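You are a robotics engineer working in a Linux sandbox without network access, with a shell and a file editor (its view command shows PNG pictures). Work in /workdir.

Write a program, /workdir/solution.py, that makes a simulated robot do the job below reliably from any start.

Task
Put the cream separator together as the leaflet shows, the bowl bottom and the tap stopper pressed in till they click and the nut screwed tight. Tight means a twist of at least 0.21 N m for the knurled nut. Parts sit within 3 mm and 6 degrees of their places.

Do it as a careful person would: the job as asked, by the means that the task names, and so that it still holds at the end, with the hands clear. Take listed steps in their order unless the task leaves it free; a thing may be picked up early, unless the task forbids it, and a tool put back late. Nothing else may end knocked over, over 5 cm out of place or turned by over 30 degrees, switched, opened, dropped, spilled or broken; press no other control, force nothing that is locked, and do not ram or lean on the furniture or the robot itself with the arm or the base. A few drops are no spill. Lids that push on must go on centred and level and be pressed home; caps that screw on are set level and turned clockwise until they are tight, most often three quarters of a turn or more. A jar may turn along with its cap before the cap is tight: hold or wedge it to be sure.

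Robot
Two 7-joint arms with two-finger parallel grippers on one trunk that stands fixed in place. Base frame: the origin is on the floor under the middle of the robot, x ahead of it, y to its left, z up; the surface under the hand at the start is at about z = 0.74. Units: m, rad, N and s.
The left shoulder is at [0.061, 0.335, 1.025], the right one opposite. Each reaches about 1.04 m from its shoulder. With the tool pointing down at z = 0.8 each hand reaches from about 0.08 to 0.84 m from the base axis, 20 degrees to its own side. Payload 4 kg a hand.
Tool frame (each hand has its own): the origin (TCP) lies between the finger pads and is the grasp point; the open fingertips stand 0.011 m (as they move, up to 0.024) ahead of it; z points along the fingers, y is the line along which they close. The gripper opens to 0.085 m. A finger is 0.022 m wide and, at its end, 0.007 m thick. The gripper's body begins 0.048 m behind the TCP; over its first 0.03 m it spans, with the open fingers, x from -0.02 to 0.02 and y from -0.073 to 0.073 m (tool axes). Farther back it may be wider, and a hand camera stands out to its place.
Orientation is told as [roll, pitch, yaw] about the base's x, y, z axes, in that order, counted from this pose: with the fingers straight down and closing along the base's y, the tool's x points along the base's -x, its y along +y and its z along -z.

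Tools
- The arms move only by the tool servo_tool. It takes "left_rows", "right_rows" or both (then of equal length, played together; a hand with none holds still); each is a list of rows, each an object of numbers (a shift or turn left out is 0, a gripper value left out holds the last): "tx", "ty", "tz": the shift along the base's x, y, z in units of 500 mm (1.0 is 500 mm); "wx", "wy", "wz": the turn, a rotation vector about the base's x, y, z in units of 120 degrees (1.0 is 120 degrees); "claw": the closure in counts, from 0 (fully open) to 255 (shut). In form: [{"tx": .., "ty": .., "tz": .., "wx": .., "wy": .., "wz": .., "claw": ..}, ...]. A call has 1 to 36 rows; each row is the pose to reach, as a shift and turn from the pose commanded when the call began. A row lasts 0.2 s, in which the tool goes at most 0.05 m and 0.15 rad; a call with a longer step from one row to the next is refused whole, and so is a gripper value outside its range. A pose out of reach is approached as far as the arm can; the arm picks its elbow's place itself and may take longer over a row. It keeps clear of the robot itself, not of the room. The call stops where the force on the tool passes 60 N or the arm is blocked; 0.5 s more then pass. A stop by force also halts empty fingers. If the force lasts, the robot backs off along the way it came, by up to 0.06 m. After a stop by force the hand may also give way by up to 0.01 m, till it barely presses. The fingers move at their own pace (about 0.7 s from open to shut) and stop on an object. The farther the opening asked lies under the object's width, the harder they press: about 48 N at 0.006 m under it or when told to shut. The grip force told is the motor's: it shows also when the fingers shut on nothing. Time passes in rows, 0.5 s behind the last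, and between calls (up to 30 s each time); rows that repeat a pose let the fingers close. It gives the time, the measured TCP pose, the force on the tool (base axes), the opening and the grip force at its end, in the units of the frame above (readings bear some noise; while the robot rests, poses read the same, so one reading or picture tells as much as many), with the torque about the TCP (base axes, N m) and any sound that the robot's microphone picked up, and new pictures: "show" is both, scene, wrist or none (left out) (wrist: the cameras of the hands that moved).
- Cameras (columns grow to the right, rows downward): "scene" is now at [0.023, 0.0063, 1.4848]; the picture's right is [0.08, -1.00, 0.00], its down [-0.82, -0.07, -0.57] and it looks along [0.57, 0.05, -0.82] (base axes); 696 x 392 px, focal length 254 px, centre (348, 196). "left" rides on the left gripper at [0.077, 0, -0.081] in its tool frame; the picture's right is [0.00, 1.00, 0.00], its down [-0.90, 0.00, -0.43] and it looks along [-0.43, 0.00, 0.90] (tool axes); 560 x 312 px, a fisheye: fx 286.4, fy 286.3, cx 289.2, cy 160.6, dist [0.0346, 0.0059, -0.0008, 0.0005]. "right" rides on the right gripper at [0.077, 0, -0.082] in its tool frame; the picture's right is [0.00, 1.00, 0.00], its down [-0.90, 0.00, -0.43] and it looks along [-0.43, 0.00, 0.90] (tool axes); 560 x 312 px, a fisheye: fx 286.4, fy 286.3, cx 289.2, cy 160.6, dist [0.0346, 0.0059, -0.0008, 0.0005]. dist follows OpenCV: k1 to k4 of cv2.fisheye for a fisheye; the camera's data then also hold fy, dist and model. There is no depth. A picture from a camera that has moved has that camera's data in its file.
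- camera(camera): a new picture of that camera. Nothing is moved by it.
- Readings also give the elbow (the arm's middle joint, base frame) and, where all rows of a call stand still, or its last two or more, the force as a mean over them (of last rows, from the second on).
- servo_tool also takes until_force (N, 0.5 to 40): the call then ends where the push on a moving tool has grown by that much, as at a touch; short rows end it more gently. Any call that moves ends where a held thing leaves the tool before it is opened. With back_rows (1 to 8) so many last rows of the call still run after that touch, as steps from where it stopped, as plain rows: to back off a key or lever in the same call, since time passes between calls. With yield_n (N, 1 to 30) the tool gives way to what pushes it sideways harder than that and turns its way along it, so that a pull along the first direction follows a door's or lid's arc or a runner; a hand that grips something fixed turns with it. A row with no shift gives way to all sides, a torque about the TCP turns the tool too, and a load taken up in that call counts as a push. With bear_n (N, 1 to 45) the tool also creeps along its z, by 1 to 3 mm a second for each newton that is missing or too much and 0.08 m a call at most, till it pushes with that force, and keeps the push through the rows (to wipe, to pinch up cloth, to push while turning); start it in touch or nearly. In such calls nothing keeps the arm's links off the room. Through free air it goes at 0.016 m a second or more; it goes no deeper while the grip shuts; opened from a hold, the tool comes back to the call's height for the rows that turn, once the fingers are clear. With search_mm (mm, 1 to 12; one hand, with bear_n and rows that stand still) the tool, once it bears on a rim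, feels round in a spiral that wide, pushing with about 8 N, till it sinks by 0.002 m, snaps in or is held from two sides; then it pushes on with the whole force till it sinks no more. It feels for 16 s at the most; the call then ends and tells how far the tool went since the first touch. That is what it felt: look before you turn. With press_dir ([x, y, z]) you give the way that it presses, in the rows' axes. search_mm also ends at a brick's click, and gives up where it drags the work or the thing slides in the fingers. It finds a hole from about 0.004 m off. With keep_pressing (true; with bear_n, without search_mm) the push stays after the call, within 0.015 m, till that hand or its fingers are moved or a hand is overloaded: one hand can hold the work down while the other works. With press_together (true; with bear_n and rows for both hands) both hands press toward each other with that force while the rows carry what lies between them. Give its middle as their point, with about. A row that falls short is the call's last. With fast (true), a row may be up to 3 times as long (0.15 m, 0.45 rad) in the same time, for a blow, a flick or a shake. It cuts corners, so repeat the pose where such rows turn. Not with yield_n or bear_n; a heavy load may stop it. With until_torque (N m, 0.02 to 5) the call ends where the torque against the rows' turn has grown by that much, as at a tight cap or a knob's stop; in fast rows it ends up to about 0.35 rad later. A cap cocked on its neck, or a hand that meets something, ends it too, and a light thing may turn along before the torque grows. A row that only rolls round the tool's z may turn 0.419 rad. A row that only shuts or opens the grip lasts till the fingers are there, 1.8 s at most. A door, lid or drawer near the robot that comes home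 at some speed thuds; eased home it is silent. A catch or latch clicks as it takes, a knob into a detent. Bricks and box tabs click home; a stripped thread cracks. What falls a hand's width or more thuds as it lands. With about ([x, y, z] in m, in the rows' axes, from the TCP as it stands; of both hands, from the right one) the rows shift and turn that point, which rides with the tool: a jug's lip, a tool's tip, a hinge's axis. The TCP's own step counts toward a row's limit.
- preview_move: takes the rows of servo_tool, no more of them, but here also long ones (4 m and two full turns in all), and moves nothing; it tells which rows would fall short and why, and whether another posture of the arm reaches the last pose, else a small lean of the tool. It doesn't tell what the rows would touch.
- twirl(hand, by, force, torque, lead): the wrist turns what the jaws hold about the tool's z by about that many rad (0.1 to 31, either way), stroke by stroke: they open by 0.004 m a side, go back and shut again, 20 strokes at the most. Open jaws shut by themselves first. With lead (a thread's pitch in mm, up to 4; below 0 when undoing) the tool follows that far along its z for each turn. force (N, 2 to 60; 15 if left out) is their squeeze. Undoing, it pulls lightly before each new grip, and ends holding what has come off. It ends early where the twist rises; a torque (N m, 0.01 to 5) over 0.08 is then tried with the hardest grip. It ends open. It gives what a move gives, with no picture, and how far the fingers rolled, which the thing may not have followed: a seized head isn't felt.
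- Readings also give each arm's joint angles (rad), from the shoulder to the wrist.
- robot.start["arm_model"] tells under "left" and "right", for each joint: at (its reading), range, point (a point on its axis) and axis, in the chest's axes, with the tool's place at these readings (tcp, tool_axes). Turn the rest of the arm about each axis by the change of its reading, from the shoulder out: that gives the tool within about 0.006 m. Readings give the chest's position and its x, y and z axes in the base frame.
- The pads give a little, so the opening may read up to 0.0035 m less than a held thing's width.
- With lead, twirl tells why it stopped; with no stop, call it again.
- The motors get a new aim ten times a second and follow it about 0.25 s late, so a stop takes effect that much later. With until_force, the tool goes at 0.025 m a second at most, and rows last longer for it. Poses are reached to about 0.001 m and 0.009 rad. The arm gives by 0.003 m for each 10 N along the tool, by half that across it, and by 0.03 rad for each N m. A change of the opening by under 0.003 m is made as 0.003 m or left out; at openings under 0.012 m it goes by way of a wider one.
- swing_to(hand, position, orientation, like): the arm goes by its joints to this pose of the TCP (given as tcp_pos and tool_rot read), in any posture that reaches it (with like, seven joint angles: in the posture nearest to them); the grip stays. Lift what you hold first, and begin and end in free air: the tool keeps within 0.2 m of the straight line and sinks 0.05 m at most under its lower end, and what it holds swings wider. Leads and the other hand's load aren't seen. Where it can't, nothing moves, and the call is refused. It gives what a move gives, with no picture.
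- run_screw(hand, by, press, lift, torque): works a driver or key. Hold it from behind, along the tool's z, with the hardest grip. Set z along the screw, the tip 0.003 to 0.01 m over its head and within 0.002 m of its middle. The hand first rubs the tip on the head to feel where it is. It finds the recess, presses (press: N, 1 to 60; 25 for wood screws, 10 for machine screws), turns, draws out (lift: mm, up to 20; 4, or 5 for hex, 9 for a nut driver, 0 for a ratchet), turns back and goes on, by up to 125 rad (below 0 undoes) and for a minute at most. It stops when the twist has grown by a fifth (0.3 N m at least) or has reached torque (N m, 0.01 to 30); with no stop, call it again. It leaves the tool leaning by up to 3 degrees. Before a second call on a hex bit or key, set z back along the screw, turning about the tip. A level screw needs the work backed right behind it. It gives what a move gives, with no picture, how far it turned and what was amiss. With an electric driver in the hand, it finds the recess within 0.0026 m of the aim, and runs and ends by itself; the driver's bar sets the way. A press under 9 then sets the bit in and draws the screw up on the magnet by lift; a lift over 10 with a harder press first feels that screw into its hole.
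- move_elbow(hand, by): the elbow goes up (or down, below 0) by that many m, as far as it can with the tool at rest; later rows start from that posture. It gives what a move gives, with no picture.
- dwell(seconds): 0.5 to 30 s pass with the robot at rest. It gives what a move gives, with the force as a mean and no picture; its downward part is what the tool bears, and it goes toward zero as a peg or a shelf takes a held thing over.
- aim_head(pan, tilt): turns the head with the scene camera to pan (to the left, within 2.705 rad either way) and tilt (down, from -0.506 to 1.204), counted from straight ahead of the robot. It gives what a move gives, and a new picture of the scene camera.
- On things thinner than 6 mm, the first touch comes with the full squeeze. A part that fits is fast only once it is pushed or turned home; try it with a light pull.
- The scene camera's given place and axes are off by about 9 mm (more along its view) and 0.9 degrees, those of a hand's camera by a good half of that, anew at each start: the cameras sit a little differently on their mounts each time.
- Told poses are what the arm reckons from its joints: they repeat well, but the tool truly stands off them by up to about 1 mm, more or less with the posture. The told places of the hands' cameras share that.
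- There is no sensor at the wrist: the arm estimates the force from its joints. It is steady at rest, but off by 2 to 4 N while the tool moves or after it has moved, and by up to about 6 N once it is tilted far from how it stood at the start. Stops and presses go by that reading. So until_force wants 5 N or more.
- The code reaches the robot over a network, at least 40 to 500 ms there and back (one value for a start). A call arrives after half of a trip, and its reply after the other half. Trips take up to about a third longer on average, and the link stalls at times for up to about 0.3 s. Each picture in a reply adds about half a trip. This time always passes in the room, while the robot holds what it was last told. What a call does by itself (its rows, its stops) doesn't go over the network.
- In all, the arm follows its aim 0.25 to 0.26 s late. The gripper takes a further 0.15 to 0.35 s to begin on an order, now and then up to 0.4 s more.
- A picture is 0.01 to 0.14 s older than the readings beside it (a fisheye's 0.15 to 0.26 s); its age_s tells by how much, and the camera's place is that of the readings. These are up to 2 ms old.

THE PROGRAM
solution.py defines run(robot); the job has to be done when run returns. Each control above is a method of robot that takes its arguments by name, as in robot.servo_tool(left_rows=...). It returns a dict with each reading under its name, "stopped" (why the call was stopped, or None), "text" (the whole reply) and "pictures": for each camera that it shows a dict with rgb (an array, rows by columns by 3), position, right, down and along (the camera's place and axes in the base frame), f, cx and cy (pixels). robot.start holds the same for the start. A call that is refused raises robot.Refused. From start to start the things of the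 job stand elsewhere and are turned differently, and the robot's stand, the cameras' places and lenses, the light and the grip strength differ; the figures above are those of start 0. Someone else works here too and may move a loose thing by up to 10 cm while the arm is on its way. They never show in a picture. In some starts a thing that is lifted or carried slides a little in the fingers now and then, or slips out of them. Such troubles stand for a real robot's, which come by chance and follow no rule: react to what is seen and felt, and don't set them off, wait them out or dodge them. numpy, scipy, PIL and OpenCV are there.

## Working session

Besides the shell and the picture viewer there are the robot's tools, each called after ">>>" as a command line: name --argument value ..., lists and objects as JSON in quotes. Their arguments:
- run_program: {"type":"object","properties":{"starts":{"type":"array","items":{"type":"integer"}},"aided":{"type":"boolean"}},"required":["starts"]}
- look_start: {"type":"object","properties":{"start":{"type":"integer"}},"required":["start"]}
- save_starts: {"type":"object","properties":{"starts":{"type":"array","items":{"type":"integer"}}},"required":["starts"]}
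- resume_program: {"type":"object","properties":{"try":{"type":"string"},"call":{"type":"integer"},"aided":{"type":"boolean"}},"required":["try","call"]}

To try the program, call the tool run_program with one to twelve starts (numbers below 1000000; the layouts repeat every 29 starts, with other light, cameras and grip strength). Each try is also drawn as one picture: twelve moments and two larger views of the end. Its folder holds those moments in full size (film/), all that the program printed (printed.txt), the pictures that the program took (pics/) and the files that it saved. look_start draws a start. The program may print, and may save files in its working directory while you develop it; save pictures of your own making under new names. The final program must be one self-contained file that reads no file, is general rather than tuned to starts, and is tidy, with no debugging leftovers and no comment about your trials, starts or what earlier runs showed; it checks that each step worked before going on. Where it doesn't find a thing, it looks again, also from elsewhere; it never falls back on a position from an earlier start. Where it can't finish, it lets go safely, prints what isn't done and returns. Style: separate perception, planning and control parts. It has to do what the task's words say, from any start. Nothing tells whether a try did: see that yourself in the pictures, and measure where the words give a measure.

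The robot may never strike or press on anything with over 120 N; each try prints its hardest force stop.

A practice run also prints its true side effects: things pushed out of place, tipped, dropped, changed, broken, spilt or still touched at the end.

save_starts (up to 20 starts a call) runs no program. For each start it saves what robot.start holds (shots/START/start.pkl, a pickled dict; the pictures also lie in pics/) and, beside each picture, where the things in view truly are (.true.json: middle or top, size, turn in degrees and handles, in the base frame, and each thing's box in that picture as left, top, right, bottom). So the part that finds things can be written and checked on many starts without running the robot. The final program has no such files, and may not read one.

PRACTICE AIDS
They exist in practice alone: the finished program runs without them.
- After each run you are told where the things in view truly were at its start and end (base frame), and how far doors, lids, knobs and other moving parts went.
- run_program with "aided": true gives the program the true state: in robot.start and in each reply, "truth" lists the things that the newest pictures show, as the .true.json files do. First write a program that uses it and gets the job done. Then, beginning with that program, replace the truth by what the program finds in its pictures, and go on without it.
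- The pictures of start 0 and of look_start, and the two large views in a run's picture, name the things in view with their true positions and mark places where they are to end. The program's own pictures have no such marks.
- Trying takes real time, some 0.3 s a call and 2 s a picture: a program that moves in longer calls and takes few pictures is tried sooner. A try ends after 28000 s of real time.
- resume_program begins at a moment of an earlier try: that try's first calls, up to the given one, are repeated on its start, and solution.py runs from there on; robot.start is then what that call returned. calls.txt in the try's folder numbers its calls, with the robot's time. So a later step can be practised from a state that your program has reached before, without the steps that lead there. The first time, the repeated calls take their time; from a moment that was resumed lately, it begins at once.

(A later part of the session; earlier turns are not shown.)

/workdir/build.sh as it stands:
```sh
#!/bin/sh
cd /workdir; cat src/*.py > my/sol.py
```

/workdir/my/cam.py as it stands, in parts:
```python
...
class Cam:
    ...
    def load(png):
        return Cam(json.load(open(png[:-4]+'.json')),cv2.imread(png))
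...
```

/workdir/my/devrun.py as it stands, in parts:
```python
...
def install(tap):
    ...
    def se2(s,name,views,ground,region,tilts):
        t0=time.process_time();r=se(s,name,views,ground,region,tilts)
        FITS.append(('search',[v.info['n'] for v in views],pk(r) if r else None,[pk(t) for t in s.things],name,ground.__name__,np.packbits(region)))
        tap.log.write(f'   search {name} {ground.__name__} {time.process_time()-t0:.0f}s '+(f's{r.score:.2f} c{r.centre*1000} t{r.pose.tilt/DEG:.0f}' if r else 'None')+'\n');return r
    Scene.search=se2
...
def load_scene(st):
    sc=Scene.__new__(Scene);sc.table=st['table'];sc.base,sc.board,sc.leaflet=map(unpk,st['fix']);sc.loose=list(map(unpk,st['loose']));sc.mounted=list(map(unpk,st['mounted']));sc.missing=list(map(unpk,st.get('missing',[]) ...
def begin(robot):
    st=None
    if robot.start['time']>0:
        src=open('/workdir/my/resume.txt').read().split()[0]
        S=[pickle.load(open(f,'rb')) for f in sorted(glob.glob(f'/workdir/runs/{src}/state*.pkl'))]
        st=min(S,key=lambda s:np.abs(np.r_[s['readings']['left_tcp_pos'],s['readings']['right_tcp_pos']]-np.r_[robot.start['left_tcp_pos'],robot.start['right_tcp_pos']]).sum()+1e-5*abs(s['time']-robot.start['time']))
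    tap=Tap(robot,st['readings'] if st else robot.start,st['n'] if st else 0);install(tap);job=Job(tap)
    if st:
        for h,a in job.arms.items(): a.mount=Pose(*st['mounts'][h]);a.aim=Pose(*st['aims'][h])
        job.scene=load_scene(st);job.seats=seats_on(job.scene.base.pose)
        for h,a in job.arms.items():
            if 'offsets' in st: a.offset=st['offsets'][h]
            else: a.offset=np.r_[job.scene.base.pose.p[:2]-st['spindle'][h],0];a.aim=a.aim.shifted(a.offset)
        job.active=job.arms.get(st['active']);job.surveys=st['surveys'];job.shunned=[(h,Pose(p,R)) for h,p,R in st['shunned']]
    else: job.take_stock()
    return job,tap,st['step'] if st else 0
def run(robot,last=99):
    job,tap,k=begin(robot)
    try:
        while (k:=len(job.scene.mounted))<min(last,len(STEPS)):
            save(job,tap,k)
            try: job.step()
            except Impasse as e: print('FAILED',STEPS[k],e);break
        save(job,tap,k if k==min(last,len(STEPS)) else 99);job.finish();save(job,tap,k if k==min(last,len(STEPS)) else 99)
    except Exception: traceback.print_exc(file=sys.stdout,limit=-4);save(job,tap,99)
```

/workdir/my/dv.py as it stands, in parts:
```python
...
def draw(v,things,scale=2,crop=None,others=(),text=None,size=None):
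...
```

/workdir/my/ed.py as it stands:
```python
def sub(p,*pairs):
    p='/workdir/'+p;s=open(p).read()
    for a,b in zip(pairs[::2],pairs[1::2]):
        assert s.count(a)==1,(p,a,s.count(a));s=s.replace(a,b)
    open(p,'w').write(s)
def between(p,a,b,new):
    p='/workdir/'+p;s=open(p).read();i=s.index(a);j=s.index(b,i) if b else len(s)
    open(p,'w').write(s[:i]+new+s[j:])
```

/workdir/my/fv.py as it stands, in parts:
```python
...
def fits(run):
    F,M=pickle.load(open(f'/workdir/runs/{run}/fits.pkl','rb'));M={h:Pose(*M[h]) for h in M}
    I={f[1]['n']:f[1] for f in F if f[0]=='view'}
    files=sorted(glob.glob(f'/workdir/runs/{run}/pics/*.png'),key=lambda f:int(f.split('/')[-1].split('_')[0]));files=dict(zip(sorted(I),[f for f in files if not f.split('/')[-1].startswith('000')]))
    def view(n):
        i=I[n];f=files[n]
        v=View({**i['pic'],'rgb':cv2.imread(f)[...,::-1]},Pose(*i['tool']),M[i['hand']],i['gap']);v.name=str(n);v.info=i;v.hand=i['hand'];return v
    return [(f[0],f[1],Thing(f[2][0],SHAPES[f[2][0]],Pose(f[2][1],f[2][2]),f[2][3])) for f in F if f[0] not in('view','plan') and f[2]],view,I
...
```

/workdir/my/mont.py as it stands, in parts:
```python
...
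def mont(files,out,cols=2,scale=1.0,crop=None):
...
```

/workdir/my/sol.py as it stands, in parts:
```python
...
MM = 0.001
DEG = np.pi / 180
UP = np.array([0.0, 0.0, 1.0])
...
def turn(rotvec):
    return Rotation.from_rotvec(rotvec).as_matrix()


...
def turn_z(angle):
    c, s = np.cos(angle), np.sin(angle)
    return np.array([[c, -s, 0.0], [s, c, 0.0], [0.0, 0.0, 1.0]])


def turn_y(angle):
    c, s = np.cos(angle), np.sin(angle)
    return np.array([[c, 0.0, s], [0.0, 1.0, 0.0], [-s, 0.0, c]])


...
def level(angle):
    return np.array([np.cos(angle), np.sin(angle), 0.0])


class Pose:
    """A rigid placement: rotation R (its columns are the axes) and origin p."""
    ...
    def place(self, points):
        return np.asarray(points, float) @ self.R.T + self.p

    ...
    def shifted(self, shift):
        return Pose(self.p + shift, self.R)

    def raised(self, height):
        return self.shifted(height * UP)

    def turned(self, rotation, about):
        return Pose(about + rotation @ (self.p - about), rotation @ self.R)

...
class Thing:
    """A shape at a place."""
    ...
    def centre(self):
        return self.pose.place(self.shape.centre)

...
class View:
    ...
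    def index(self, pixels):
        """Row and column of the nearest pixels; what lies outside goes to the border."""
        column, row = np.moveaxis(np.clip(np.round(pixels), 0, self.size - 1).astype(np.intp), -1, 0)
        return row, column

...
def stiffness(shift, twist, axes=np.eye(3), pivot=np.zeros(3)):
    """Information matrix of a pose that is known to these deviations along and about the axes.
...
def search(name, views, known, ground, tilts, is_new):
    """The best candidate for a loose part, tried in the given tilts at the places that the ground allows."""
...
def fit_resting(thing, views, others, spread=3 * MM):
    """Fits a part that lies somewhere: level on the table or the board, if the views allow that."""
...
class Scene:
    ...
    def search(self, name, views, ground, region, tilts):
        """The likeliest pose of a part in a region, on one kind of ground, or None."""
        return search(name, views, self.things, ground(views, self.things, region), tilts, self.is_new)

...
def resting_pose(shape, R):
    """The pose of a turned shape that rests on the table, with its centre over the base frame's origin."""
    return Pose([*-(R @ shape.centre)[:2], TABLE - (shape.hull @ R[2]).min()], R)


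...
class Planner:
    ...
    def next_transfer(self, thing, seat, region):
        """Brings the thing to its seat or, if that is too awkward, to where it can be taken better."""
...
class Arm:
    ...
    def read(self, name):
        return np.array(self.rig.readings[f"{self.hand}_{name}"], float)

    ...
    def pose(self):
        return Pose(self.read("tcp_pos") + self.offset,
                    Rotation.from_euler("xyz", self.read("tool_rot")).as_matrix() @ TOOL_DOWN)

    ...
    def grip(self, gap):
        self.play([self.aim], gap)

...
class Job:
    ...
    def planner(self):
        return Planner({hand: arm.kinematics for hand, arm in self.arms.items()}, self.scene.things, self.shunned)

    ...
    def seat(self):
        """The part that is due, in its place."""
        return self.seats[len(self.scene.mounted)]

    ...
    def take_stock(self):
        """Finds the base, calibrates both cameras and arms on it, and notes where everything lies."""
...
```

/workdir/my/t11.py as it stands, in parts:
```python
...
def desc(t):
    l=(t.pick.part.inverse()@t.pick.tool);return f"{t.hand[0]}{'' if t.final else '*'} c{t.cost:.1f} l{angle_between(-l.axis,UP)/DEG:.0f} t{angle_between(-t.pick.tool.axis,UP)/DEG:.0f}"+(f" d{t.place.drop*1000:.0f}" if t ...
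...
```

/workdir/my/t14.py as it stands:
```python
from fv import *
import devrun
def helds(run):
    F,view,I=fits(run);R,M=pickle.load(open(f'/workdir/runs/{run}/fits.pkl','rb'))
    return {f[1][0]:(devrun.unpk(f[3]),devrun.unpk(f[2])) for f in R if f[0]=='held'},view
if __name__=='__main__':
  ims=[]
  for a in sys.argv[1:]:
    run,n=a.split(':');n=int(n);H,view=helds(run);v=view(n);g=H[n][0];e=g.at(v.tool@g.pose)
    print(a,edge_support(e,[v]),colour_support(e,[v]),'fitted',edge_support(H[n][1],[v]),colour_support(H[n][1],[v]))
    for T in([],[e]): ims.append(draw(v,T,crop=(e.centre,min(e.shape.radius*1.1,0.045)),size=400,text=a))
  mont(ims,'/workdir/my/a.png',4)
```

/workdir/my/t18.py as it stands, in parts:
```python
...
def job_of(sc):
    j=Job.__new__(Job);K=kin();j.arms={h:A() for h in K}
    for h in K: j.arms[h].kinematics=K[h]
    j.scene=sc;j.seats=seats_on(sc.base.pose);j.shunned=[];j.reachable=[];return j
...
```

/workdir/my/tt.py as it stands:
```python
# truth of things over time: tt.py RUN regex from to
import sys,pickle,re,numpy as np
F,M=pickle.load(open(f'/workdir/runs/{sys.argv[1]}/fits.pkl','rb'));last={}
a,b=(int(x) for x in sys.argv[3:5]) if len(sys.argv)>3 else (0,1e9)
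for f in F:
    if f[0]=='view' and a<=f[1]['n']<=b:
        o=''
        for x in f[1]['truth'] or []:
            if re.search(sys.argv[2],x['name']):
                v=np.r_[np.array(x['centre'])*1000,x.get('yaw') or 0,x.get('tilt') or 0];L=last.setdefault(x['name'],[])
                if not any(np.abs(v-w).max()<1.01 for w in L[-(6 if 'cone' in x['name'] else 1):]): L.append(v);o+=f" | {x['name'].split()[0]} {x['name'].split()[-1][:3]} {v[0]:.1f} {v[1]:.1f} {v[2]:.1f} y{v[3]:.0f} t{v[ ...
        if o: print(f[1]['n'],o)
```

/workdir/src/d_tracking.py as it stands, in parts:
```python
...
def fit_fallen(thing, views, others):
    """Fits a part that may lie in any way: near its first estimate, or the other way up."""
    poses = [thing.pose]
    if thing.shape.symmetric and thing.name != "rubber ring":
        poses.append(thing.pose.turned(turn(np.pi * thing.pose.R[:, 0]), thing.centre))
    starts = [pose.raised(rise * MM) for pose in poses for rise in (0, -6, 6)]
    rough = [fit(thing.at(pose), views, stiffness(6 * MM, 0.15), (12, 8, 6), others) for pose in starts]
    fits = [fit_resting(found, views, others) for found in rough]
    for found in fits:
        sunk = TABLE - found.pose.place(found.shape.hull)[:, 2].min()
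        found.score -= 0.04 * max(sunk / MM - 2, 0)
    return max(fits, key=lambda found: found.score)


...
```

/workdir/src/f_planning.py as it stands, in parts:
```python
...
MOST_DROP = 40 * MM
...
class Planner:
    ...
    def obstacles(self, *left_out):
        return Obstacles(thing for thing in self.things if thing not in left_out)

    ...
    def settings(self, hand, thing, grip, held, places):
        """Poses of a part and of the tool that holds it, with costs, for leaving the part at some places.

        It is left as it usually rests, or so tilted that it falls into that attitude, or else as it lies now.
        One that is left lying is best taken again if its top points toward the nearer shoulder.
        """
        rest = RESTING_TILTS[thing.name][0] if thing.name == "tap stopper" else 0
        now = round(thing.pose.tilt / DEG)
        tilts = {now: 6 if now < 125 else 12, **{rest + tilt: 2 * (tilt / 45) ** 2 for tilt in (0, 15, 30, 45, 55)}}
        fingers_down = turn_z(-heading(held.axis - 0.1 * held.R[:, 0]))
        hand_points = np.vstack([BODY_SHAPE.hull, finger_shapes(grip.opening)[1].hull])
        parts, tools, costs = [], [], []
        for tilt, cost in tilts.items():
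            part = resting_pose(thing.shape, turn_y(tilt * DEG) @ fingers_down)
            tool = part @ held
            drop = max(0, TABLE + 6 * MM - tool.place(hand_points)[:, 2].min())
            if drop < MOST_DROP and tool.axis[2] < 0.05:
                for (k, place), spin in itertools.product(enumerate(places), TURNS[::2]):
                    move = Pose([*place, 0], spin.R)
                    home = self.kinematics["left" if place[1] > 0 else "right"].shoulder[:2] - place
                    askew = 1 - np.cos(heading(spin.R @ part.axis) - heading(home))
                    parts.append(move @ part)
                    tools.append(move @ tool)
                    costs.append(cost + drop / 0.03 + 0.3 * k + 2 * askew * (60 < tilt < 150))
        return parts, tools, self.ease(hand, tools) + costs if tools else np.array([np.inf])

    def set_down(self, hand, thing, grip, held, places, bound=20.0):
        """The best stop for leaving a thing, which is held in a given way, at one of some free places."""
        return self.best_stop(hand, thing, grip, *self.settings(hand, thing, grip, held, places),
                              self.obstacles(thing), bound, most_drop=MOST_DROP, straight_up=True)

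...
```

```bash
cd /workdir/my; export OMP_NUM_THREADS=1 OPENBLAS_NUM_THREADS=1; cat t18.py | head -50; grep -n "def kin" -A8 t9.py
```

```text
# offline planning of whole job from saved scenes (surveys or runs), incl. look-ahead
from t11 import *
import devrun
class A: pass
def job_of(sc):
    j=Job.__new__(Job);K=kin();j.arms={h:A() for h in K}
    for h in K: j.arms[h].kinematics=K[h]
    j.scene=sc;j.seats=seats_on(sc.base.pose);j.shunned=[];j.reachable=[];return j
def scene_of(run):
    f=f'/workdir/runs/{run}/state00.pkl'
    return devrun.load_scene(pickle.load(open(f,'rb'))) if os.path.exists(f) else getscene(run)
import os
def plan(run):
    sc=scene_of(run);j=job_of(sc);out=run;T0=time.process_time()
    for st in j.seats:
        nm=st.name;o=''
        if not [t for t in sc.loose if t.name==nm]: out+=f' | {nm} MISSING';sc.mounted.append(st);continue
        t0=time.process_time();odd=False
        for k in range(5):
            th=j.next_part();oth=j.in_the_way(th);P=j.planner
            tr=P.put_aside(oth,sc.table) if oth else P.next_transfer(th,st.pose,sc.table)
            if oth: o+=f' ASIDE {oth.name}';th=oth
            if not tr: o+=' NONE';break
            o+=' '+desc(tr)+(' rim' if nm=='milk tank' and tr.grip.radius else '')+(' face' if tr.grip.roll else '');odd|=tr.cost>3.5 or nm in('milk tank',NUT) and ' l0 ' not in desc(tr)
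            side=1 if tr.hand=='left' else -1
            if P.route(tr.hand,Pose((0.47,0.5*side,TABLE+0.4),tool_axes(0,15*DEG)),tr.pick.tool.shifted(tr.pick.way*STANDOFF),tr.grip.opening*MM) is None: o+=' NOWAYIN'
            held=th.at(tr.pick.tool.inverse()@tr.pick.part);sc.loose.remove(th);P=j.planner
            hov=max(P.hover(th.shape,tr.place.part),tr.place.drop+0.012)
            if P.route(tr.hand,tr.pick.tool.shifted(tr.pick.way*STANDOFF),tr.place.tool.raised(hov),tr.grip.width*MM,held) is None: o+=' NOROUTE'
            th.pose=tr.place.part
            if not tr.final and th.name!='tap stopper' and th.pose.tilt<60*DEG: th.pose=Pose([*th.pose.p[:2],TABLE],turn_z(th.pose.yaw))
            sc.loose.append(th)
            if tr.final:break
        sc.loose.remove(th);sc.mounted.append(st);dt=time.process_time()-t0
        if dt>10: o+=f' {dt:.0f}s'
        if odd or re.search(r'[A-Z*]|rim|\ds',o): out+=f' | {nm.split()[-1][:4]}'+o
    print(out,f'[{time.process_time()-T0:.0f}s]',flush=True)
import re
if __name__=='__main__':
    import multiprocessing as mp
    cv2.setNumThreads(1)
    with mp.Pool(2) as p:p.map(plan,sys.argv[1:],1)
2:def kin():
3-    st=pickle.load(open('/workdir/shots/0/start.pkl','rb'));chest=Pose(st['chest position'],np.array(st['chest axes']).T)
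4-    return {h:Kinematics(st['arm_model'][h],chest) for h in HANDS}
5-SEQ=['bowl bottom','rubber ring','milk distributor']+['cone disc']*6+['necked disc','bowl hood','knurled nut','skim milk spout','cream spout','float chamber','milk float','milk tank','tap stopper']
6-def desc(t):
7-    l=(t.pick.part.inverse()@t.pick.tool);return f"{t.hand[0]}{'' if t.final else '*'} c{t.cost:.1f} l{angle_between(-l.axis,UP)/DEG:.0f} t{angle_between(-t.pick.tool.axis,UP)/DEG:.0f}"+(f" d{t.place.drop*1000:.0f}" if t.place.drop else '')
8-def one(run):
9-    V,m,K=saved(run);region=table_top([v for v in V if v.name=='survey']);P=Planner(kin(),K);base=K[0];done=[];out=run;nd=0
10-    for t in K:
```

```bash
cd /workdir/my; export OMP_NUM_THREADS=1 OPENBLAS_NUM_THREADS=1; cat > t22.py <<'E'
# righting plans for overturned parts
from t18 import *
ATT={'milk distributor':(180,115),'cone disc':(180,),'necked disc':(180,120),'bowl hood':(180,90,110),'knurled nut':(180,90),'skim milk spout':(180,90),'cream spout':(180,90),'float chamber':(180,90),'milk float':(180,150),'milk tank':(180,),'bowl bottom':(111,)}
def one(a):
    nm,tilt=a;k=STEPS.index(nm);out=f'{nm} {tilt}:'
    for xy,yaw in (((0.5,0.28),0.3),((0.75,0.3),2.5),((0.43,-0.05),4.)):
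        sc=devrun.load_scene(pickle.load(open(f'/workdir/runs/020_start22/state{k:02d}.pkl','rb')));j=job_of(sc)
        sc.loose=[t for t in sc.loose if t.name!=nm and np.linalg.norm(t.centre[:2]-xy)>0.1+t.shape.radius]
        th=Thing(nm,SHAPES[nm],resting_pose(SHAPES[nm],turn_z(yaw)@turn_y(tilt*DEG)).shifted((*xy,0)));sc.loose.append(th);t0=time.process_time()
        tr=j.planner.next_transfer(th,j.seat.pose,sc.table)
        out+=' | '+(desc(tr)+f' r{tr.grip.radius:.0f} ->{tr.place.part.tilt/DEG:.0f}' if tr else 'NONE')+f' {time.process_time()-t0:.0f}s'
    print(out,flush=True)
if __name__=='__main__':
    import multiprocessing as mp
    cv2.setNumThreads(1)
    with mp.Pool(2) as p:p.map(one,[(n,t) for n in ATT for t in ATT[n] if re.search(sys.argv[1],n)],1)
E
time python t22.py . | sort
```

```text
bowl bottom 111: | l c2.4 l66 t45 r0 ->0 0s | l c2.3 l82 t29 r0 ->0 0s | l c2.5 l66 t45 r0 ->0 0s
bowl hood 110: | l* c3.3 l75 t35 r0 ->15 0s | l* c5.0 l105 t5 r0 ->45 2s | l* c3.3 l75 t35 r0 ->15 2s
bowl hood 180: | l* c7.4 l130 t50 d2 r0 ->55 0s | l* c9.8 l130 t50 d37 r0 ->55 1s | l* c8.7 l130 t50 d10 r0 ->55 1s
bowl hood 90: | l c3.6 l40 t56 r0 ->0 0s | l* c2.6 l75 t15 d2 r0 ->15 2s | l c2.1 l40 t50 r0 ->0 0s
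cone disc 180: | l* c8.8 l140 t40 d30 r0 ->55 0s | l* c9.0 l120 t60 d34 r0 ->55 0s | l* c9.7 l120 t60 d34 r0 ->55 1s
cream spout 180: | l* c13.6 l180 t0 r52 ->180 4s | l* c13.6 l180 t0 r52 ->180 4s | l* c13.6 l180 t0 r-52 ->180 8s
cream spout 90: | l* c2.2 l48 t44 r-57 ->15 1s | l c3.3 l12 t80 r57 ->0 1s | r c2.8 l48 t44 r-57 ->0 1s
float chamber 180: | l* c13.5 l180 t0 r-52 ->180 3s | l* c13.5 l180 t0 r52 ->180 2s | l* c13.7 l180 t0 r52 ->180 7s
float chamber 90: | l c1.7 l48 t42 r-57 ->0 0s | l c2.1 l48 t44 r57 ->0 0s | l c1.6 l36 t54 r57 ->0 0s
knurled nut 180: | l* c13.6 l180 t0 r0 ->180 1s | l* c13.7 l180 t0 r0 ->180 1s | r* c13.6 l180 t0 r0 ->180 3s
knurled nut 90: | l* c2.0 l60 t30 d2 r0 ->15 0s | l* c2.3 l60 t30 d2 r0 ->15 2s | l* c1.8 l60 t30 d2 r0 ->15 1s
milk distributor 115: | l* c3.8 l90 t25 r0 ->15 0s | l* c4.7 l105 t10 d16 r0 ->45 1s | l* c3.8 l90 t25 r0 ->30 2s
milk distributor 180: | l* c7.6 l120 t60 d15 r0 ->45 1s | l* c8.2 l120 t60 d15 r0 ->45 1s | l* c8.1 l120 t60 d18 r0 ->55 2s
milk float 150: | l* c5.3 l105 t45 r0 ->45 0s | l* c8.7 l120 t30 d34 r0 ->55 0s | l* c6.3 l105 t45 d9 r0 ->55 0s
milk float 180: | l* c9.7 l140 t40 d31 r0 ->55 0s | l* c10.1 l140 t40 d31 r0 ->55 0s | l* c10.2 l120 t60 d34 r0 ->55 1s
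milk tank 180: | l* c14.1 l160 t20 r52 ->180 4s | l* c14.1 l160 t20 r52 ->180 4s | l* c14.6 l160 t20 r-52 ->180 5s
necked disc 120: | l* c4.3 l75 t45 r0 ->15 0s | l* c5.7 l90 t30 d31 r0 ->45 1s | l* c3.8 l75 t45 r0 ->30 1s
necked disc 180: | l* c8.0 l130 t50 d12 r0 ->55 0s | l* c8.6 l130 t50 d12 r0 ->55 1s | r* c8.5 l130 t50 d12 r0 ->55 1s
skim milk spout 180: | l* c12.2 l180 t0 r-55 ->180 7s | l* c12.2 l180 t0 r-55 ->180 6s | l* c13.1 l160 t20 r-55 ->180 19s
skim milk spout 90: | l* c19.8 l160 t90 d12 r52 ->90 13s | l c2.6 l24 t66 r57 ->0 2s | l c2.8 l24 t66 r57 ->0 1s
real	1m7.818s
user	2m8.160s
sys	0m0.786s
```

```bash
cd /workdir/my; export OMP_NUM_THREADS=1 OPENBLAS_NUM_THREADS=1; cat > t23.py <<'E'
from t14 import *
def one(run):
    F,view,I=fits(run);done=set();o=run
    for k,ns,t in F:
        if k=='rest' and len(ns)==2 and t.name not in done and t.pose.tilt<0.1:
            done.add(t.name);V=[view(n) for n in ns]
            f=t.at(t.pose.turned(turn(np.pi*t.pose.R[:,0]),t.centre))
            if t.shape.symmetric and t.name!='rubber ring' and t.score>0.5:
                a=fit_resting(t,V,[]);b=max((fit_resting(fit(f.at(f.pose.raised(z*MM)),V,stiffness(6*MM,.15),(12,8,6)),V,[]) for z in(0,-6,6)),key=lambda x:x.score-0.04*max((TABLE-x.pose.place(x.shape.hull)[:,2].min())/MM-2,0))
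                o+=f' {t.name.split()[-1]} {a.score-b.score+0.04*max((TABLE-b.pose.place(b.shape.hull)[:,2].min())/MM-2,0):.2f}'
    print(o,flush=True)
if __name__=='__main__':
    import multiprocessing as mp;cv2.setNumThreads(1)
    with mp.Pool(2) as p:p.map(one,sys.argv[1:],1)
E
time python t23.py $(cd ../runs; ls -d 019* 020*); python - <<'E'
from t14 import *
F,view,I=fits('020_start22');ims=[]
for k,ns,t in F:
    if k in('rest','held') and t.name==NUT: 
        v=view(ns[-1]);ims+=[draw(v,T,crop=(t.centre,0.025),size=300) for T in([],[t])]
mont(ims[:8],'/workdir/my/a.png',4)
E
```

```text
019_start15
019_start13 disc 0.26 disc 0.46 distributor 0.57 nut 0.22 chamber 0.46 float 0.13
019_start16 disc 0.19 nut 0.18 disc 0.43 hood 0.58 tank 0.73 chamber 0.31 float 0.11
019_start17 bottom 0.69 disc 0.34 disc 0.42 hood 0.38 nut 0.23 chamber 0.44 float 0.03 tank 0.86
019_start18 disc 0.30 disc 0.54 distributor 0.68 hood 0.53 nut 0.17 tank 0.52 chamber 0.29 float 0.09
019_start19 disc 0.31 disc 0.52 hood 0.64 nut 0.22 chamber 0.24 float 0.13 tank 0.69
019_start20 disc 0.29 disc 0.44 distributor 0.56 nut 0.17 float 0.13 chamber 0.45 tank 0.97
019_start21 hood 0.40 disc 0.34 disc 0.45 distributor 0.63 float 0.14 nut 0.22
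020_start15 bottom 0.63 disc 0.31 disc 0.55 distributor 0.54 hood 0.41 nut 0.20 chamber 0.51 float 0.02 tank 0.68 stopper 0.58
020_start16 disc 0.19 nut 0.17 disc 0.48 tank 0.51 chamber 0.67 float 0.13 stopper 0.51
020_start20 disc 0.33 disc 0.48 distributor 0.56 nut 0.23 float 0.18 chamber 0.41 tank 1.13 stopper 0.54
020_start21 float 0.23 hood 0.40 disc 0.30 disc 0.51 distributor 0.60 tank 0.65 chamber 0.62 stopper 0.57
020_start22 disc 0.32 disc 0.50 distributor 0.62 float 0.22 hood 0.72 nut 0.19 tank 0.52 chamber 0.57 stopper 0.26
020_start23 disc 0.24 disc 0.50 distributor 0.45 nut 0.19 tank 0.82 float 0.18 chamber 0.71 stopper 0.54
020_start24 disc 0.20 disc 0.42 distributor 0.57 hood 0.94 nut 0.23 chamber 0.19 float 0.10 tank 0.54 stopper 0.56
020_start3 disc 0.23 disc 0.46 distributor 0.56 nut 0.16 chamber 0.49 float 0.12 tank 0.87 stopper 0.61
real	0m11.930s
user	0m21.178s
sys	0m0.984s
```

View /workdir/my/a.png

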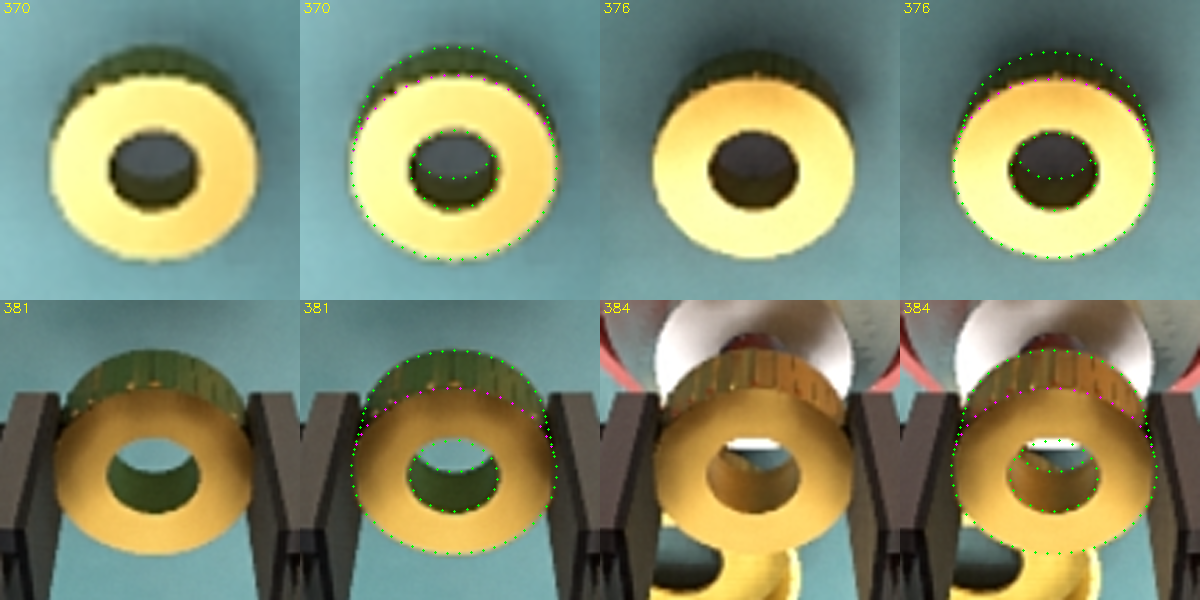

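```bash
cd /workdir/my; export OMP_NUM_THREADS=1 OPENBLAS_NUM_THREADS=1; python - <<'E'
from ed import *
sub('src/d_tracking.py','found.score -= 0.04 * max(sunk / MM - 2, 0)','found.score -= 0.07 * max(sunk / MM - 2, 0)')
sub('src/f_planning.py','''        It is left as it usually rests, or so tilted that it falls into that attitude, or else as it lies now.
        One that is left lying is best taken again if its top points toward the nearer shoulder.
''','''        It is left as it usually rests, or so tilted that it falls into that attitude, or else as it lies now; one that
        is upside down may be laid on its side. One that lies is best taken again with its top toward a shoulder.
''','''        tilts = {now: 6 if now < 125 else 12, **{rest + tilt: 2 * (tilt / 45) ** 2 for tilt in (0, 15, 30, 45, 55)}}
''','''        tilts = {now: 6} if now < 125 else {now: 15, 85: 7}
        tilts.update({rest + tilt: 2 * (tilt / 45) ** 2 for tilt in (0, 15, 30, 45, 55)})
''')
E
../build.sh; python t22.py 'spout|chamber|tank|nut' | sort; cat > t24.py <<'E'
from t18 import *
for run in ('020_start16','020_start3','020_start22'):
  for ang in (0,2,4):
    sc=devrun.load_scene(pickle.load(open(f'/workdir/runs/{run}/state01.pkl','rb')));j=job_of(sc)
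    th=[t for t in sc.loose if t.name=='rubber ring'][0];d=level(ang);th.pose=Pose(j.seat.pose.p+3.2*MM*d+2*MM*UP,turn(np.cross(UP,d)*4*DEG));t0=time.process_time()
    tr=j.planner.next_transfer(th,j.seat.pose,sc.table);print(run,ang,tr and (desc(tr),tr.grip.radius),f'{time.process_time()-t0:.0f}s',flush=True)
E
python t24.py
```

```text
cream spout 180: | l* c16.7 l160 t20 r-52 ->180 8s | l* c14.8 l130 t50 d16 r52 ->85 8s | l* c14.4 l130 t50 d4 r52 ->85 12s
cream spout 90: | l* c2.2 l48 t44 r-57 ->15 1s | l c3.3 l12 t80 r57 ->0 1s | r c2.8 l48 t44 r-57 ->0 1s
float chamber 180: | l* c16.7 l160 t20 r-52 ->180 8s | l* c16.5 l180 t0 r52 ->180 6s | l* c16.7 l180 t0 r52 ->180 16s
float chamber 90: | l c1.7 l48 t42 r-57 ->0 0s | l c2.1 l48 t44 r57 ->0 0s | l c1.6 l36 t54 r57 ->0 0s
knurled nut 180: | l* c10.4 l132 t48 d2 r0 ->85 1s | l* c10.5 l132 t48 d3 r0 ->85 1s | r* c11.4 l140 t40 d3 r0 ->85 3s
knurled nut 90: | l* c2.0 l60 t30 d2 r0 ->15 0s | l* c2.3 l60 t30 d2 r0 ->15 2s | l* c1.8 l60 t30 d2 r0 ->15 1s
milk tank 180: | l* c17.1 l160 t20 r-52 ->180 7s | l* c17.1 l160 t20 r-52 ->180 8s | l* c17.6 l160 t20 r-52 ->180 9s
skim milk spout 180: | l* c15.2 l180 t0 r-55 ->180 11s | l* c15.2 l180 t0 r-55 ->180 12s | l* c16.1 l160 t20 r-55 ->180 34s
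skim milk spout 90: | l* c19.8 l160 t90 d12 r52 ->90 12s | l c2.6 l24 t66 r57 ->0 2s | l c2.8 l24 t66 r57 ->0 1s
020_start16 0 ('l c6.8 l48 t44', 0) 8s
020_start16 2 ('l c7.0 l48 t52', 0) 8s
020_start16 4 ('l c6.8 l48 t44', 0) 8s
020_start3 0 ('l c6.9 l48 t44', 0) 6s
020_start3 2 ('r c7.1 l48 t49', 0) 7s
020_start3 4 ('l c7.1 l48 t47', 0) 7s
020_start22 0 ('l c6.8 l48 t44', 0) 9s
020_start22 2 ('l c6.9 l48 t52', 0) 9s
020_start22 4 ('l c6.8 l48 t44', 0) 9s
```

```bash
cd /workdir/my; export OMP_NUM_THREADS=1 OPENBLAS_NUM_THREADS=1; python - <<'E'
from ed import *
sub('src/f_planning.py','self.obstacles(thing), bound, most_drop=MOST_DROP, straight_up=True)','self.obstacles(thing), bound, most_drop=MOST_DROP)')
E
../build.sh; python t22.py 'spout|chamber|tank' | sort
```

```text
cream spout 180: | l* c7.6 l130 t50 r-52 ->55 2s | l* c8.0 l130 t50 d3 r-52 ->55 2s | l* c7.6 l120 t60 d6 r52 ->45 3s
cream spout 90: | l* c2.2 l48 t44 r-57 ->15 1s | l c3.3 l12 t80 r57 ->0 1s | r c2.8 l48 t44 r-57 ->0 1s
float chamber 180: | l* c6.9 l120 t60 d3 r-52 ->45 0s | l* c8.3 l130 t50 r-52 ->55 1s | l* c7.9 l120 t60 d3 r52 ->45 2s
float chamber 90: | l c1.7 l48 t42 r-57 ->0 0s | l c2.1 l48 t44 r57 ->0 0s | l c1.6 l36 t54 r57 ->0 0s
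milk tank 180: | l* c7.3 l120 t60 d4 r-52 ->45 1s | l* c7.2 l120 t60 d4 r-52 ->45 1s | l* c9.8 l140 t40 d15 r52 ->55 3s
skim milk spout 180: | l* c6.9 l120 t60 d3 r-52 ->45 3s | l* c7.9 l120 t60 r-52 ->55 4s | l* c8.3 l130 t50 d2 r-52 ->55 10s
skim milk spout 90: | l* c6.8 l120 t30 r-52 ->55 2s | l c2.6 l24 t66 r57 ->0 2s | l c2.8 l24 t66 r57 ->0 1s
```

```bash
cd /workdir/my; python - <<'E'
from ed import *
sub('my/devrun.py',"""        st=min(S,key=lambda s:""","""        W=open('/workdir/my/resume.txt').read().split(None,2)
        if len(W)>1: S=[s for s in S if s['step']==int(W[1])]
        st=min(S,key=lambda s:""","""    else: job.take_stock()
""","""        if len(W)>1:
            job.rig.readings.update({k:v for k,v in robot.start.items() if k!='pictures'});tap.last={**tap.last,'time':robot.start['time']}
            for a in job.arms.values(): a.aim=a.pose
            job.active=max(job.arms.values(),key=lambda a:np.linalg.norm(a.pose.p-a.parking.p));exec(W[2])
    else: job.take_stock()
""","""    job,tap,k=begin(robot)
""","""    job,tap,k=begin(robot);last=getattr(job,'last',last)
""")
E
echo "020_start16 1 t=job.next_part();t.pose=job.seat.pose;job.scene.lose(t);job.last=3" > resume.txt
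```

```text
(no output)
```

>>> resume_program --try "020_start16" --call 138 --aided true

```text
start 16: the program ran to its end; ended at 405 s after 67 calls; force stops 0; side effects: none; picture: runs/023_start16/film.png
truly, at the start (base frame, m): rubber ring middle [0.571, -0.285, 0.762], turned -90.0 degrees; milk distributor middle [0.621, -0.055, 0.773], turned -76.0 degrees; cone disc middle [0.395, -0.105, 0.77], turned -90.0 degrees; cone disc middle [0.395, -0.195, 0.77], turned -90.0 degrees; cone disc middle [0.395, -0.285, 0.77], turned -90.0 degrees; cone disc middle [0.483, -0.105, 0.77], turned -90.0 degrees; cone disc middle [0.483, -0.195, 0.77], turned -90.0 degrees; cone disc middle [0.483, -0.285, 0.77], turned -90.0 degrees; necked disc middle [0.571, -0.195, 0.776], turned -90.0 degrees; bowl hood middle [0.723, -0.319, 0.776], turned 93.0 degrees; skim milk spout middle [0.747, 0.152, 0.774], turned 99.0 degrees; cream spout middle [0.497, 0.277, 0.758], turned -36.0 degrees; float chamber middle [0.511, 0.494, 0.76], turned -115.0 degrees; milk tank middle [0.744, 0.389, 0.786], turned 71.0 degrees; milk float middle [0.404, 0.092, 0.752], turned 7.0 degrees; bowl bottom middle [0.469, -0.014, 0.762], turned -179.0 degrees
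truly, at the end (base frame, m): rubber ring middle [0.574, 0.1, 0.845], turned -5.0 degrees; milk distributor middle [0.575, 0.099, 0.871], turned 70.0 degrees; cone disc middle [0.395, -0.105, 0.77], turned -90.0 degrees; cone disc middle [0.395, -0.195, 0.77], turned -90.0 degrees; cone disc middle [0.395, -0.285, 0.77], turned -90.0 degrees; cone disc middle [0.483, -0.105, 0.77], turned -90.0 degrees; cone disc middle [0.483, -0.195, 0.77], turned -90.0 degrees; cone disc middle [0.483, -0.285, 0.77], turned -90.0 degrees; necked disc middle [0.571, -0.195, 0.776], turned -90.0 degrees; bowl hood middle [0.723, -0.319, 0.776], turned 93.0 degrees; skim milk spout middle [0.747, 0.152, 0.774], turned 99.0 degrees; cream spout middle [0.497, 0.277, 0.758], turned -36.0 degrees; float chamber middle [0.511, 0.494, 0.76], turned -115.0 degrees; milk tank middle [0.744, 0.389, 0.786], turned 71.0 degrees; milk float middle [0.404, 0.092, 0.752], turned 7.0 degrees; bowl bottom middle [0.575, 0.1, 0.877], turned -113.0 degrees
Step 2: the rubber ring slipped out of the fingers.
Not mounted: cone disc, cone disc, cone disc, cone disc, cone disc, cone disc, necked disc, bowl hood, knurled nut, skim milk spout, cream spout, float chamber, milk float, milk tank, tap stopper.
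```

```bash
cd /workdir/my; python lg.py 023_start16 0 165 | cut -c1-220; python tt.py 023_start16 ring
```

```text
== step 1 after call 115
116 t277 r16 p[558.  69.9 955.9] F[-1.6 -2.3 -0.6] g85.3
119 t282 r17 p[569.9 100.2 960.5] F[-1. -0.6 1.3] g85.3
  found rubber ring True s0.70 c[571.7 100.1 847.3] t3
122 t293 r17 p[552.1 63.9 996.8] F[-1.2 -0.4 -0.8] g85.3
125 t295 r3 p[526.9 22. 974.5] F[-0.6 2.2 -2.4] g85.3
  rest rubber ring True s0.73 p[572.1 100.1 844.6] d[0.2 -0.1 0.2] t4.6
  plan rubber ring left finalTrue c6.8 lean-48 tilt53/48 drop0 h3 7s
128 t308 r14 p[470.3 -499.5 1140.5] F[0.  0.2 -0.9] g85.3
129 t310 swing_to right p[470.1 -500. 1140.5] F[-1.8 -0.8 0.6] g85.3
130 t315 l18 p[542.2 199.5 989.1] F[-1.6 -0.3 -0.5] g84.7
131 t317 l9 p[566.3 99.3 908.6] F[-0.7 0.1 -1.3] g84.7
  rest rubber ring True s0.70 p[572.1 100. 844.4] d[0. -0.1 -0.3] t4.1
134 t321 l4 {until_force: 10.0} p[566.6 99.6 863.1] F[-0.7 0.6 1. ] g84.7
135 t323 l1 p[566.5 99.3 864. ] F[-0.9 0.7 1.1] g71.7
136 t325 l3 {until_force: 18.0} p[566.8 99.9 909.1] F[-0.5 -0.7 0.1] g71.7
  held rubber ring s0.48 d[0.2 0.1 0.2] r[0.1 1. -0.1]
139 t328 l23 p[566.2 100.1 980.3] F[0.4 0. -0.4] g64.9 STOP r4 the held thing left the tool; the commanded pose is now the
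## Step 2: the rubber ring slipped out of the fingers.
141 t334 l19 p[547.4 115.9 957.9] F[0.6 -0.2 0. ] g85.3
145 t339 l13 p[572.5 95.4 959.9] F[0. -0.6 -0.1] g85.3
  found rubber ring True s0.63 c[575.3 100.7 844.8] t4
148 t344 l13 p[545.5 118. 955.3] F[-0.5 -0.4 1.7] g85.3
151 t348 l13 p[573.  96.5 960.3] F[-1.5 -1.2 0.4] g85.3
##  rubber ring: seen at [-0.5 0.3 0.6] tilt 1.0 yaw 0.0 score 0.67
== step 2 after call 153
154 t353 l9 p[600.4 -19.5 922.4] F[0.3 -0.3 1.3] g85.3
157 t358 l17 p[609.3 -55.1 927.5] F[-0.6 0.3 1.3] g85.3
  rest milk distributor True s0.62 p[621.1 -63.9 750.2] d[0.2 0.4 1.1] t21.1
  plan milk distributor left finalTrue c1.5 lean-40 tilt20/40 drop0 h38 3s
160 t365 l8 p[613.8 -53.1 866.1] F[-0.7 -0.2 0.8] g40.8
161 t366 l3 {until_force: 16.0} p[614.9 -52.9 841.8] F[-0.6 -1.2 0.4] g40.8
  rest milk distributor True s0.61 p[621.3 -64. 749.6] d[0.2 -0.1 -0.6] t21.0
164 t370 l4 {until_force: 10.0} p[619.9 -54.2 796.4] F[-1.2 -1.7 0.9] g40.8
165 t372 l1 p[619.4 -53.8 796.7] F[-1.1 -1.4 1.9] g21.1
118  | rubber rin 572.0 100.0 847.0 y-9 t4
138  | rubber rin 572.0 100.0 891.0 y-9 t4
144  | rubber rin 574.0 100.0 845.0 y-5 t0
```

```bash
cd /workdir/my; printf '020_start3 14 with suppress(Setback): job.check_stack()\n' > resume.txt
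```

```text
(no output)
```

>>> resume_program --try "020_start3" --call 440 --aided true

```text
start 3: the program ran to its end; ended at 1635 s after 473 calls; force stops 0; side effects: none; picture: runs/024_start3/film.png
truly, at the start (base frame, m): rubber ring middle [0.671, -0.385, 0.762], turned -90.0 degrees; milk distributor middle [0.889, -0.034, 0.765], turned 171.0 degrees; cone disc middle [0.495, -0.205, 0.77], turned -90.0 degrees; cone disc middle [0.495, -0.295, 0.77], turned -90.0 degrees; cone disc middle [0.495, -0.385, 0.77], turned -90.0 degrees; cone disc middle [0.583, -0.205, 0.77], turned -90.0 degrees; cone disc middle [0.583, -0.295, 0.77], turned -90.0 degrees; cone disc middle [0.583, -0.385, 0.77], turned -90.0 degrees; necked disc middle [0.671, -0.295, 0.776], turned -90.0 degrees; bowl hood middle [0.814, -0.45, 0.776], turned 109.0 degrees; skim milk spout middle [0.878, 0.105, 0.774], turned -160.0 degrees; cream spout middle [0.557, 0.163, 0.758], turned 87.0 degrees; float chamber middle [0.52, 0.434, 0.76], turned 22.0 degrees; milk tank middle [0.758, 0.403, 0.786], turned 151.0 degrees; milk float middle [0.48, -0.106, 0.752], turned 166.0 degrees; bowl bottom middle [0.609, -0.124, 0.762], turned -99.0 degrees
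truly, at the end (base frame, m): skim milk spout middle [0.675, 0.035, 0.865], turned -90.0 degrees; cream spout middle [0.654, 0.008, 0.91], turned -90.0 degrees; float chamber middle [0.676, 0.001, 0.941], turned 51.0 degrees; milk tank middle [0.677, 0.0, 1.0], turned 96.0 degrees; tap stopper middle [0.677, 0.0, 1.017], turned 171.0 degrees
truly, parts that move: separator crank turns from 0 (shut) to 360 (open) degrees: -0 at the start, -0 to -0 on the way, -0 at the end
Step 13: the skim milk spout does not sit right.
Step 13: the skim milk spout has been shifted.
Step 16: the milk float does not sit right.
The separator is assembled.
```

```bash
cd /workdir/my; python lg.py 024_start3 | cut -c1-1500;  python tt.py 024_start3 'spout|float' | cut -c1-200
```

```text
 |yaw -10.2 s0.66 |yaw -10.7 s0.73 |yaw -10.8 s0.79
12@452 |ASIDE cream spout 0s@451 PlF c0.3 l12 h0.56 h0.59 |rests 0.7 PrT c0.6 l12 h0.67 h0.69 |rests 0.4 |[-0.8 0.1 -0.3] t0.4 yaw -10.3 s0.75 |[-0.6 -0.1 0.1] t0.3 yaw -10.3 s0.73 |Step 13: the skim milk spout does not sit right.@516 PrT c0.6 l12 h0.78 h0.79 |rests 0.1 |[-0.4 0.1 -0.5] t0.4 yaw 0.2 s0.83 |yaw 0.4 s0.83
13@550 PlT c0.4 l-0 h0.54 h0.47 |rests -0.0 |[-0.7 -0.4 0. ] t0.3 yaw -0.3 s0.79 |yaw 0.4 s0.61 |yaw 0.1 s0.77
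14@579 PlT c0.3 l12 h0.66 h0.54 |rests -0.5 |[-0.9 0.1 -0. ] t0.3 yaw 0.0 s0.68 |yaw 6.9 s0.62 |yaw 6.6 s0.67 |yaw 6.7 s0.75 |Step 13: the skim milk spout has been shifted.@614 |ASIDE float chamber 0s@614 PlF c0.3 l12 h0.58 h0.68 |rests 0.7 |ASIDE cream spout 0s@648 PlF c0.3 l-0 h0.33 h0.41 |rests -0.7 PrT c0.6 l12 h0.76 h0.74 |rests -0.2 |[ 0.7 -0.1 0.1] t0.2 yaw 0.1 s0.73 |yaw -0.3 s0.83 PlT c0.6 l-12 h0.70 h0.69 |rests -0.2 |[-0.6 0.3 0.6] t0.2 yaw -0.0 s0.75 |yaw -0.6 s0.70 |yaw 0.3 s0.73 PlT c0.4 l-12 h0.50 h0.44 |rests -0.3 |[-0.7 1.5 0. ] t0.5 yaw 0.0 s0.68 |yaw -0.5 s0.69 |yaw 0.5 s0.70
15@769 PrT c0.5 l10 h0.64 h0.65 |rests -0.9 |[-2.  4. -0.6] t1.2 yaw -0.0 s0.63 |[-1.8 3.7 -0.8] t0.9 yaw -0.0 s0.61 |Step 16: the milk float does not sit right.@801 PrT c0.5 l10 h0.74 h0.70 |rests 0.2 |[ 0.  0. -1.2] t1.8 yaw -0.0 s0.76 |yaw -0.3 s0.84 |yaw -0.0 s0.72
16@835 PlT c0.9 l12 h0.45SLID h0.44 |rests 0.5 |[ 0.5 -0.4 -0.2] t0.7 yaw -0.0 s0.57 |yaw -0.6 s0.79 |yaw 0.3 s0.76
17@864 PrT c2.4 l-66 h0.75 h0.61 |rests 0.7 |[0.6 0.9 0.5] t0.2 yaw 0.0 s0.58 |pressed 20: 0.8 False |pressed 32: 0.3 True |[ 1.  0.7 -1.2] t0.4 yaw 0.0 s0.79 |yaw -0.6 s0.79 |yaw -0.0 s0.74
18@912 |The separator is assembled.@913
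18@913
443  | skim spo 681.0 34.0 865.0 y-101 t0 | cream spo 654.0 7.0 910.0 y-90 t0 | float cha 520.0 434.0 760.0 y22 t0 | milk flo 480.0 -106.0 752.0 y166 t0
463  | skim spo 688.0 33.0 865.0 y-111 t0 | cream spo 654.0 8.0 956.0 y-90 t0
466  | cream spo 591.0 230.0 778.0 y-69 t1
473  | cream spo 592.0 230.0 758.0 y-69 t0
498  | skim spo 687.0 32.0 910.0 y-111 t0
501  | skim spo 681.0 34.0 891.0 y-100 t1
507  | skim spo 680.0 34.0 865.0 y-100 t0
535  | skim spo 681.0 33.0 910.0 y-101 t0
538  | skim spo 675.0 34.0 890.0 y-90 t0
544  | skim spo 675.0 34.0 865.0 y-90 t0
564  | cream spo 590.0 230.0 802.0 y-69 t0
567  | cream spo 654.0 7.0 930.0 y-90 t0
573  | cream spo 653.0 7.0 910.0 y-90 t0
591  | float cha 520.0 433.0 805.0 y21 t0
594  | float cha 674.0 0.0 962.0 y-95 t0
600  | skim spo 672.0 34.0 865.0 y-83 t0 | cream spo 653.0 4.0 910.0 y-82 t0 | float cha 674.0 0.0 941.0 y-95 t0
626  | float cha 673.0 0.0 985.0 y-95 t0
629  | float cha 578.0 244.0 780.0 y-20 t1
636  | float cha 579.0 243.0 760.0 y-20 t0
660  | skim spo 670.0 35.0 865.0 y-84 t0 | cream spo 651.0 6.0 955.0 y-83 t0
663  | cream spo 565.0 481.0 779.0 y-77 t0
670  | cream spo 567.0 481.0 758.0 y-75 t0
695  | skim spo 671.0 34.0 910.0 y-84 t0
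698  | skim spo 675.0 34.0 889.0 y-90 t0
704  | skim spo 676.0 34.0 865.0 y-90 t0
724  | cream spo 567.0 479.0 803.0 y-76 t0
728  | cream spo 654.0 8.0 930.0 y-90 t0
734  | cream spo 654.0 8.0 910.0 y-90 t0
753  | float cha 579.0 244.0 805.0 y-21 t0
756  | float cha 674.0 1.0 962.0 y51 t1
762  | float cha 674.0 1.0 941.0 y51 t0
784  | milk flo 480.0 -106.0 797.0 y166 t0
787  | milk flo 675.0 -1.0 965.0 y-158 t1
793  | milk flo 673.0 3.0 944.0 y-159 t0
820  | milk flo 671.0 5.0 990.0 y-159 t0
823  | milk flo 675.0 -1.0 964.0 y-165 t3
829  | milk flo 675.0 -1.0 944.0 y-165 t0
904  | float cha 676.0 1.0 941.0 y51 t0
```

```bash
cd /workdir/my; python lg.py 024_start3 455 464 | cut -c1-200; echo; python lg.py 024_start3 492 508 | cut -c1-200; echo;  python lg.py 024_start3 591 601 | cut -c1-200; echo; python lg.py 024_start3 784 794 | cut -c1-200
```

```text
456 t941 l4 p[692.3 53.2 983.1] F[1.8 -1.4 0.4] g15.5
  rest skim milk spout True s0.73 p[674.1  0.2 830.9] d[-0.5 -0.2 0.4] t0.4
  rest cream spout True s0.74 p[674.1 -0.3 892.8] d[0.1 0.1 0.9] t0.3
459 t945 l4 {until_force: 10.0} p[691.1 53.5 938. ] F[1.5 -0.5 1.9] g15.2
460 t946 l1 p[691.  53.7 937.7] F[0.9 -0.9 2.2] g4.3
461 t949 l3 {until_force: 18.0} p[691.  53.8 983.9] F[-1.5 0. -0.5] g4.3
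  held cream spout s0.56 d[-0. -0.4 0. ] r[0.4 -0.  0.6]
464 t955 l19 p[609.1 286.8 804.1] F[-0.8 -1.  2.2] g4.3

  rest skim milk spout True s0.65 p[675.1  0.6 830.5] d[-0.4 -0.3 -0.2] t0.2
494 t1001 r4 {until_force: 10.0} p[689.9 -53.8 911.9] F[0.6 -0.6 1.3] g13.9
495 t1003 r1 p[689.9 -53.8 912.2] F[-0.1 -0.7 1.6] g4.3
496 t1005 r3 {until_force: 18.0} p[689.8 -54.1 957. ] F[-2.1 0. -3.5] g4.3
  held skim milk spout s0.67 d[-0.  0.4 0.1] r[-0.1 -0.2 -0.6]
  held skim milk spout s0.69 d[-0.  0.4 0.1] r[-0.1 -0.2 -0.7]
502 t1010 r1 p[698.8 -49.6 936.9] F[-2.2 0.2 -0.5] g4.3
503 t1012 r5 {until_force: 8.0} p[698.4 -50.3 912.3] F[-2. -0.2 3.9] g4.3
##  skim milk spout: rests 0.4 mm over its place
504 t1013 r1 p[698.3 -50.4 912.2] F[-1. -0.3 0.2] g13.9
505 t1015 r3 p[698.9 -49.7 953.7] F[-0.4 -1.4 -0.5] g13.9
508 t1017 r3 p[600.8 -6.2 978.9] F[-0.7 -0.6 0.2] g84.9

592 t1138 l28 p[618.7 -11.5 997. ] F[0.2 -1.8 1.6] g4.3
  held float chamber s0.54 d[-0.  0.1 0. ] r[-0.7 0.1 -0.3]
595 t1140 l1 p[618.4 -11.3 996.6] F[-0.2 -1.3 0.9] g4.3
596 t1142 l4 {until_force: 8.0} p[618.6 -11.5 976.6] F[1.1 -1.4 6.1] g4.3
##  float chamber: rests -0.5 mm over its place
597 t1143 l1 p[618.5 -11.2 976.5] F[1.6 -0.8 2.3] g14.9
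598 t1145 l3 p[618.6 -12. 1018.2] F[-0.2 1.3 1. ] g14.9
601 t1147 l4 p[675.4  75. 1042.5] F[0.  0.3 -0.4] g85.3

785 t1443 r20 p[671.3 -1. 994.7] F[0. -0.5 -0.6] g13.6
  held milk float s0.65 d[-0.1 -0.1 -0.1] r[0.6 -0.1 0.1]
788 t1445 r1 p[671.1 -0.7 994.4] F[0.1 -0.9 -0.9] g13.6
789 t1447 r4 {until_force: 8.0} p[671.3 -0.6 973.8] F[-0.8 -1.3 3.5] g13.6
##  milk float: rests -0.9 mm over its place
790 t1448 r1 p[671.2 -0.7 970.5] F[-0.3 -0.9 0.1] g29.5
791 t1449 r3 p[671.2  -0.6 1015.6] F[-1.8 0.7 -1.2] g29.5
794 t1452 r3 p[614.8 -34.1 1033.7] F[-1.1 -0.7 -2.2] g85.3
```

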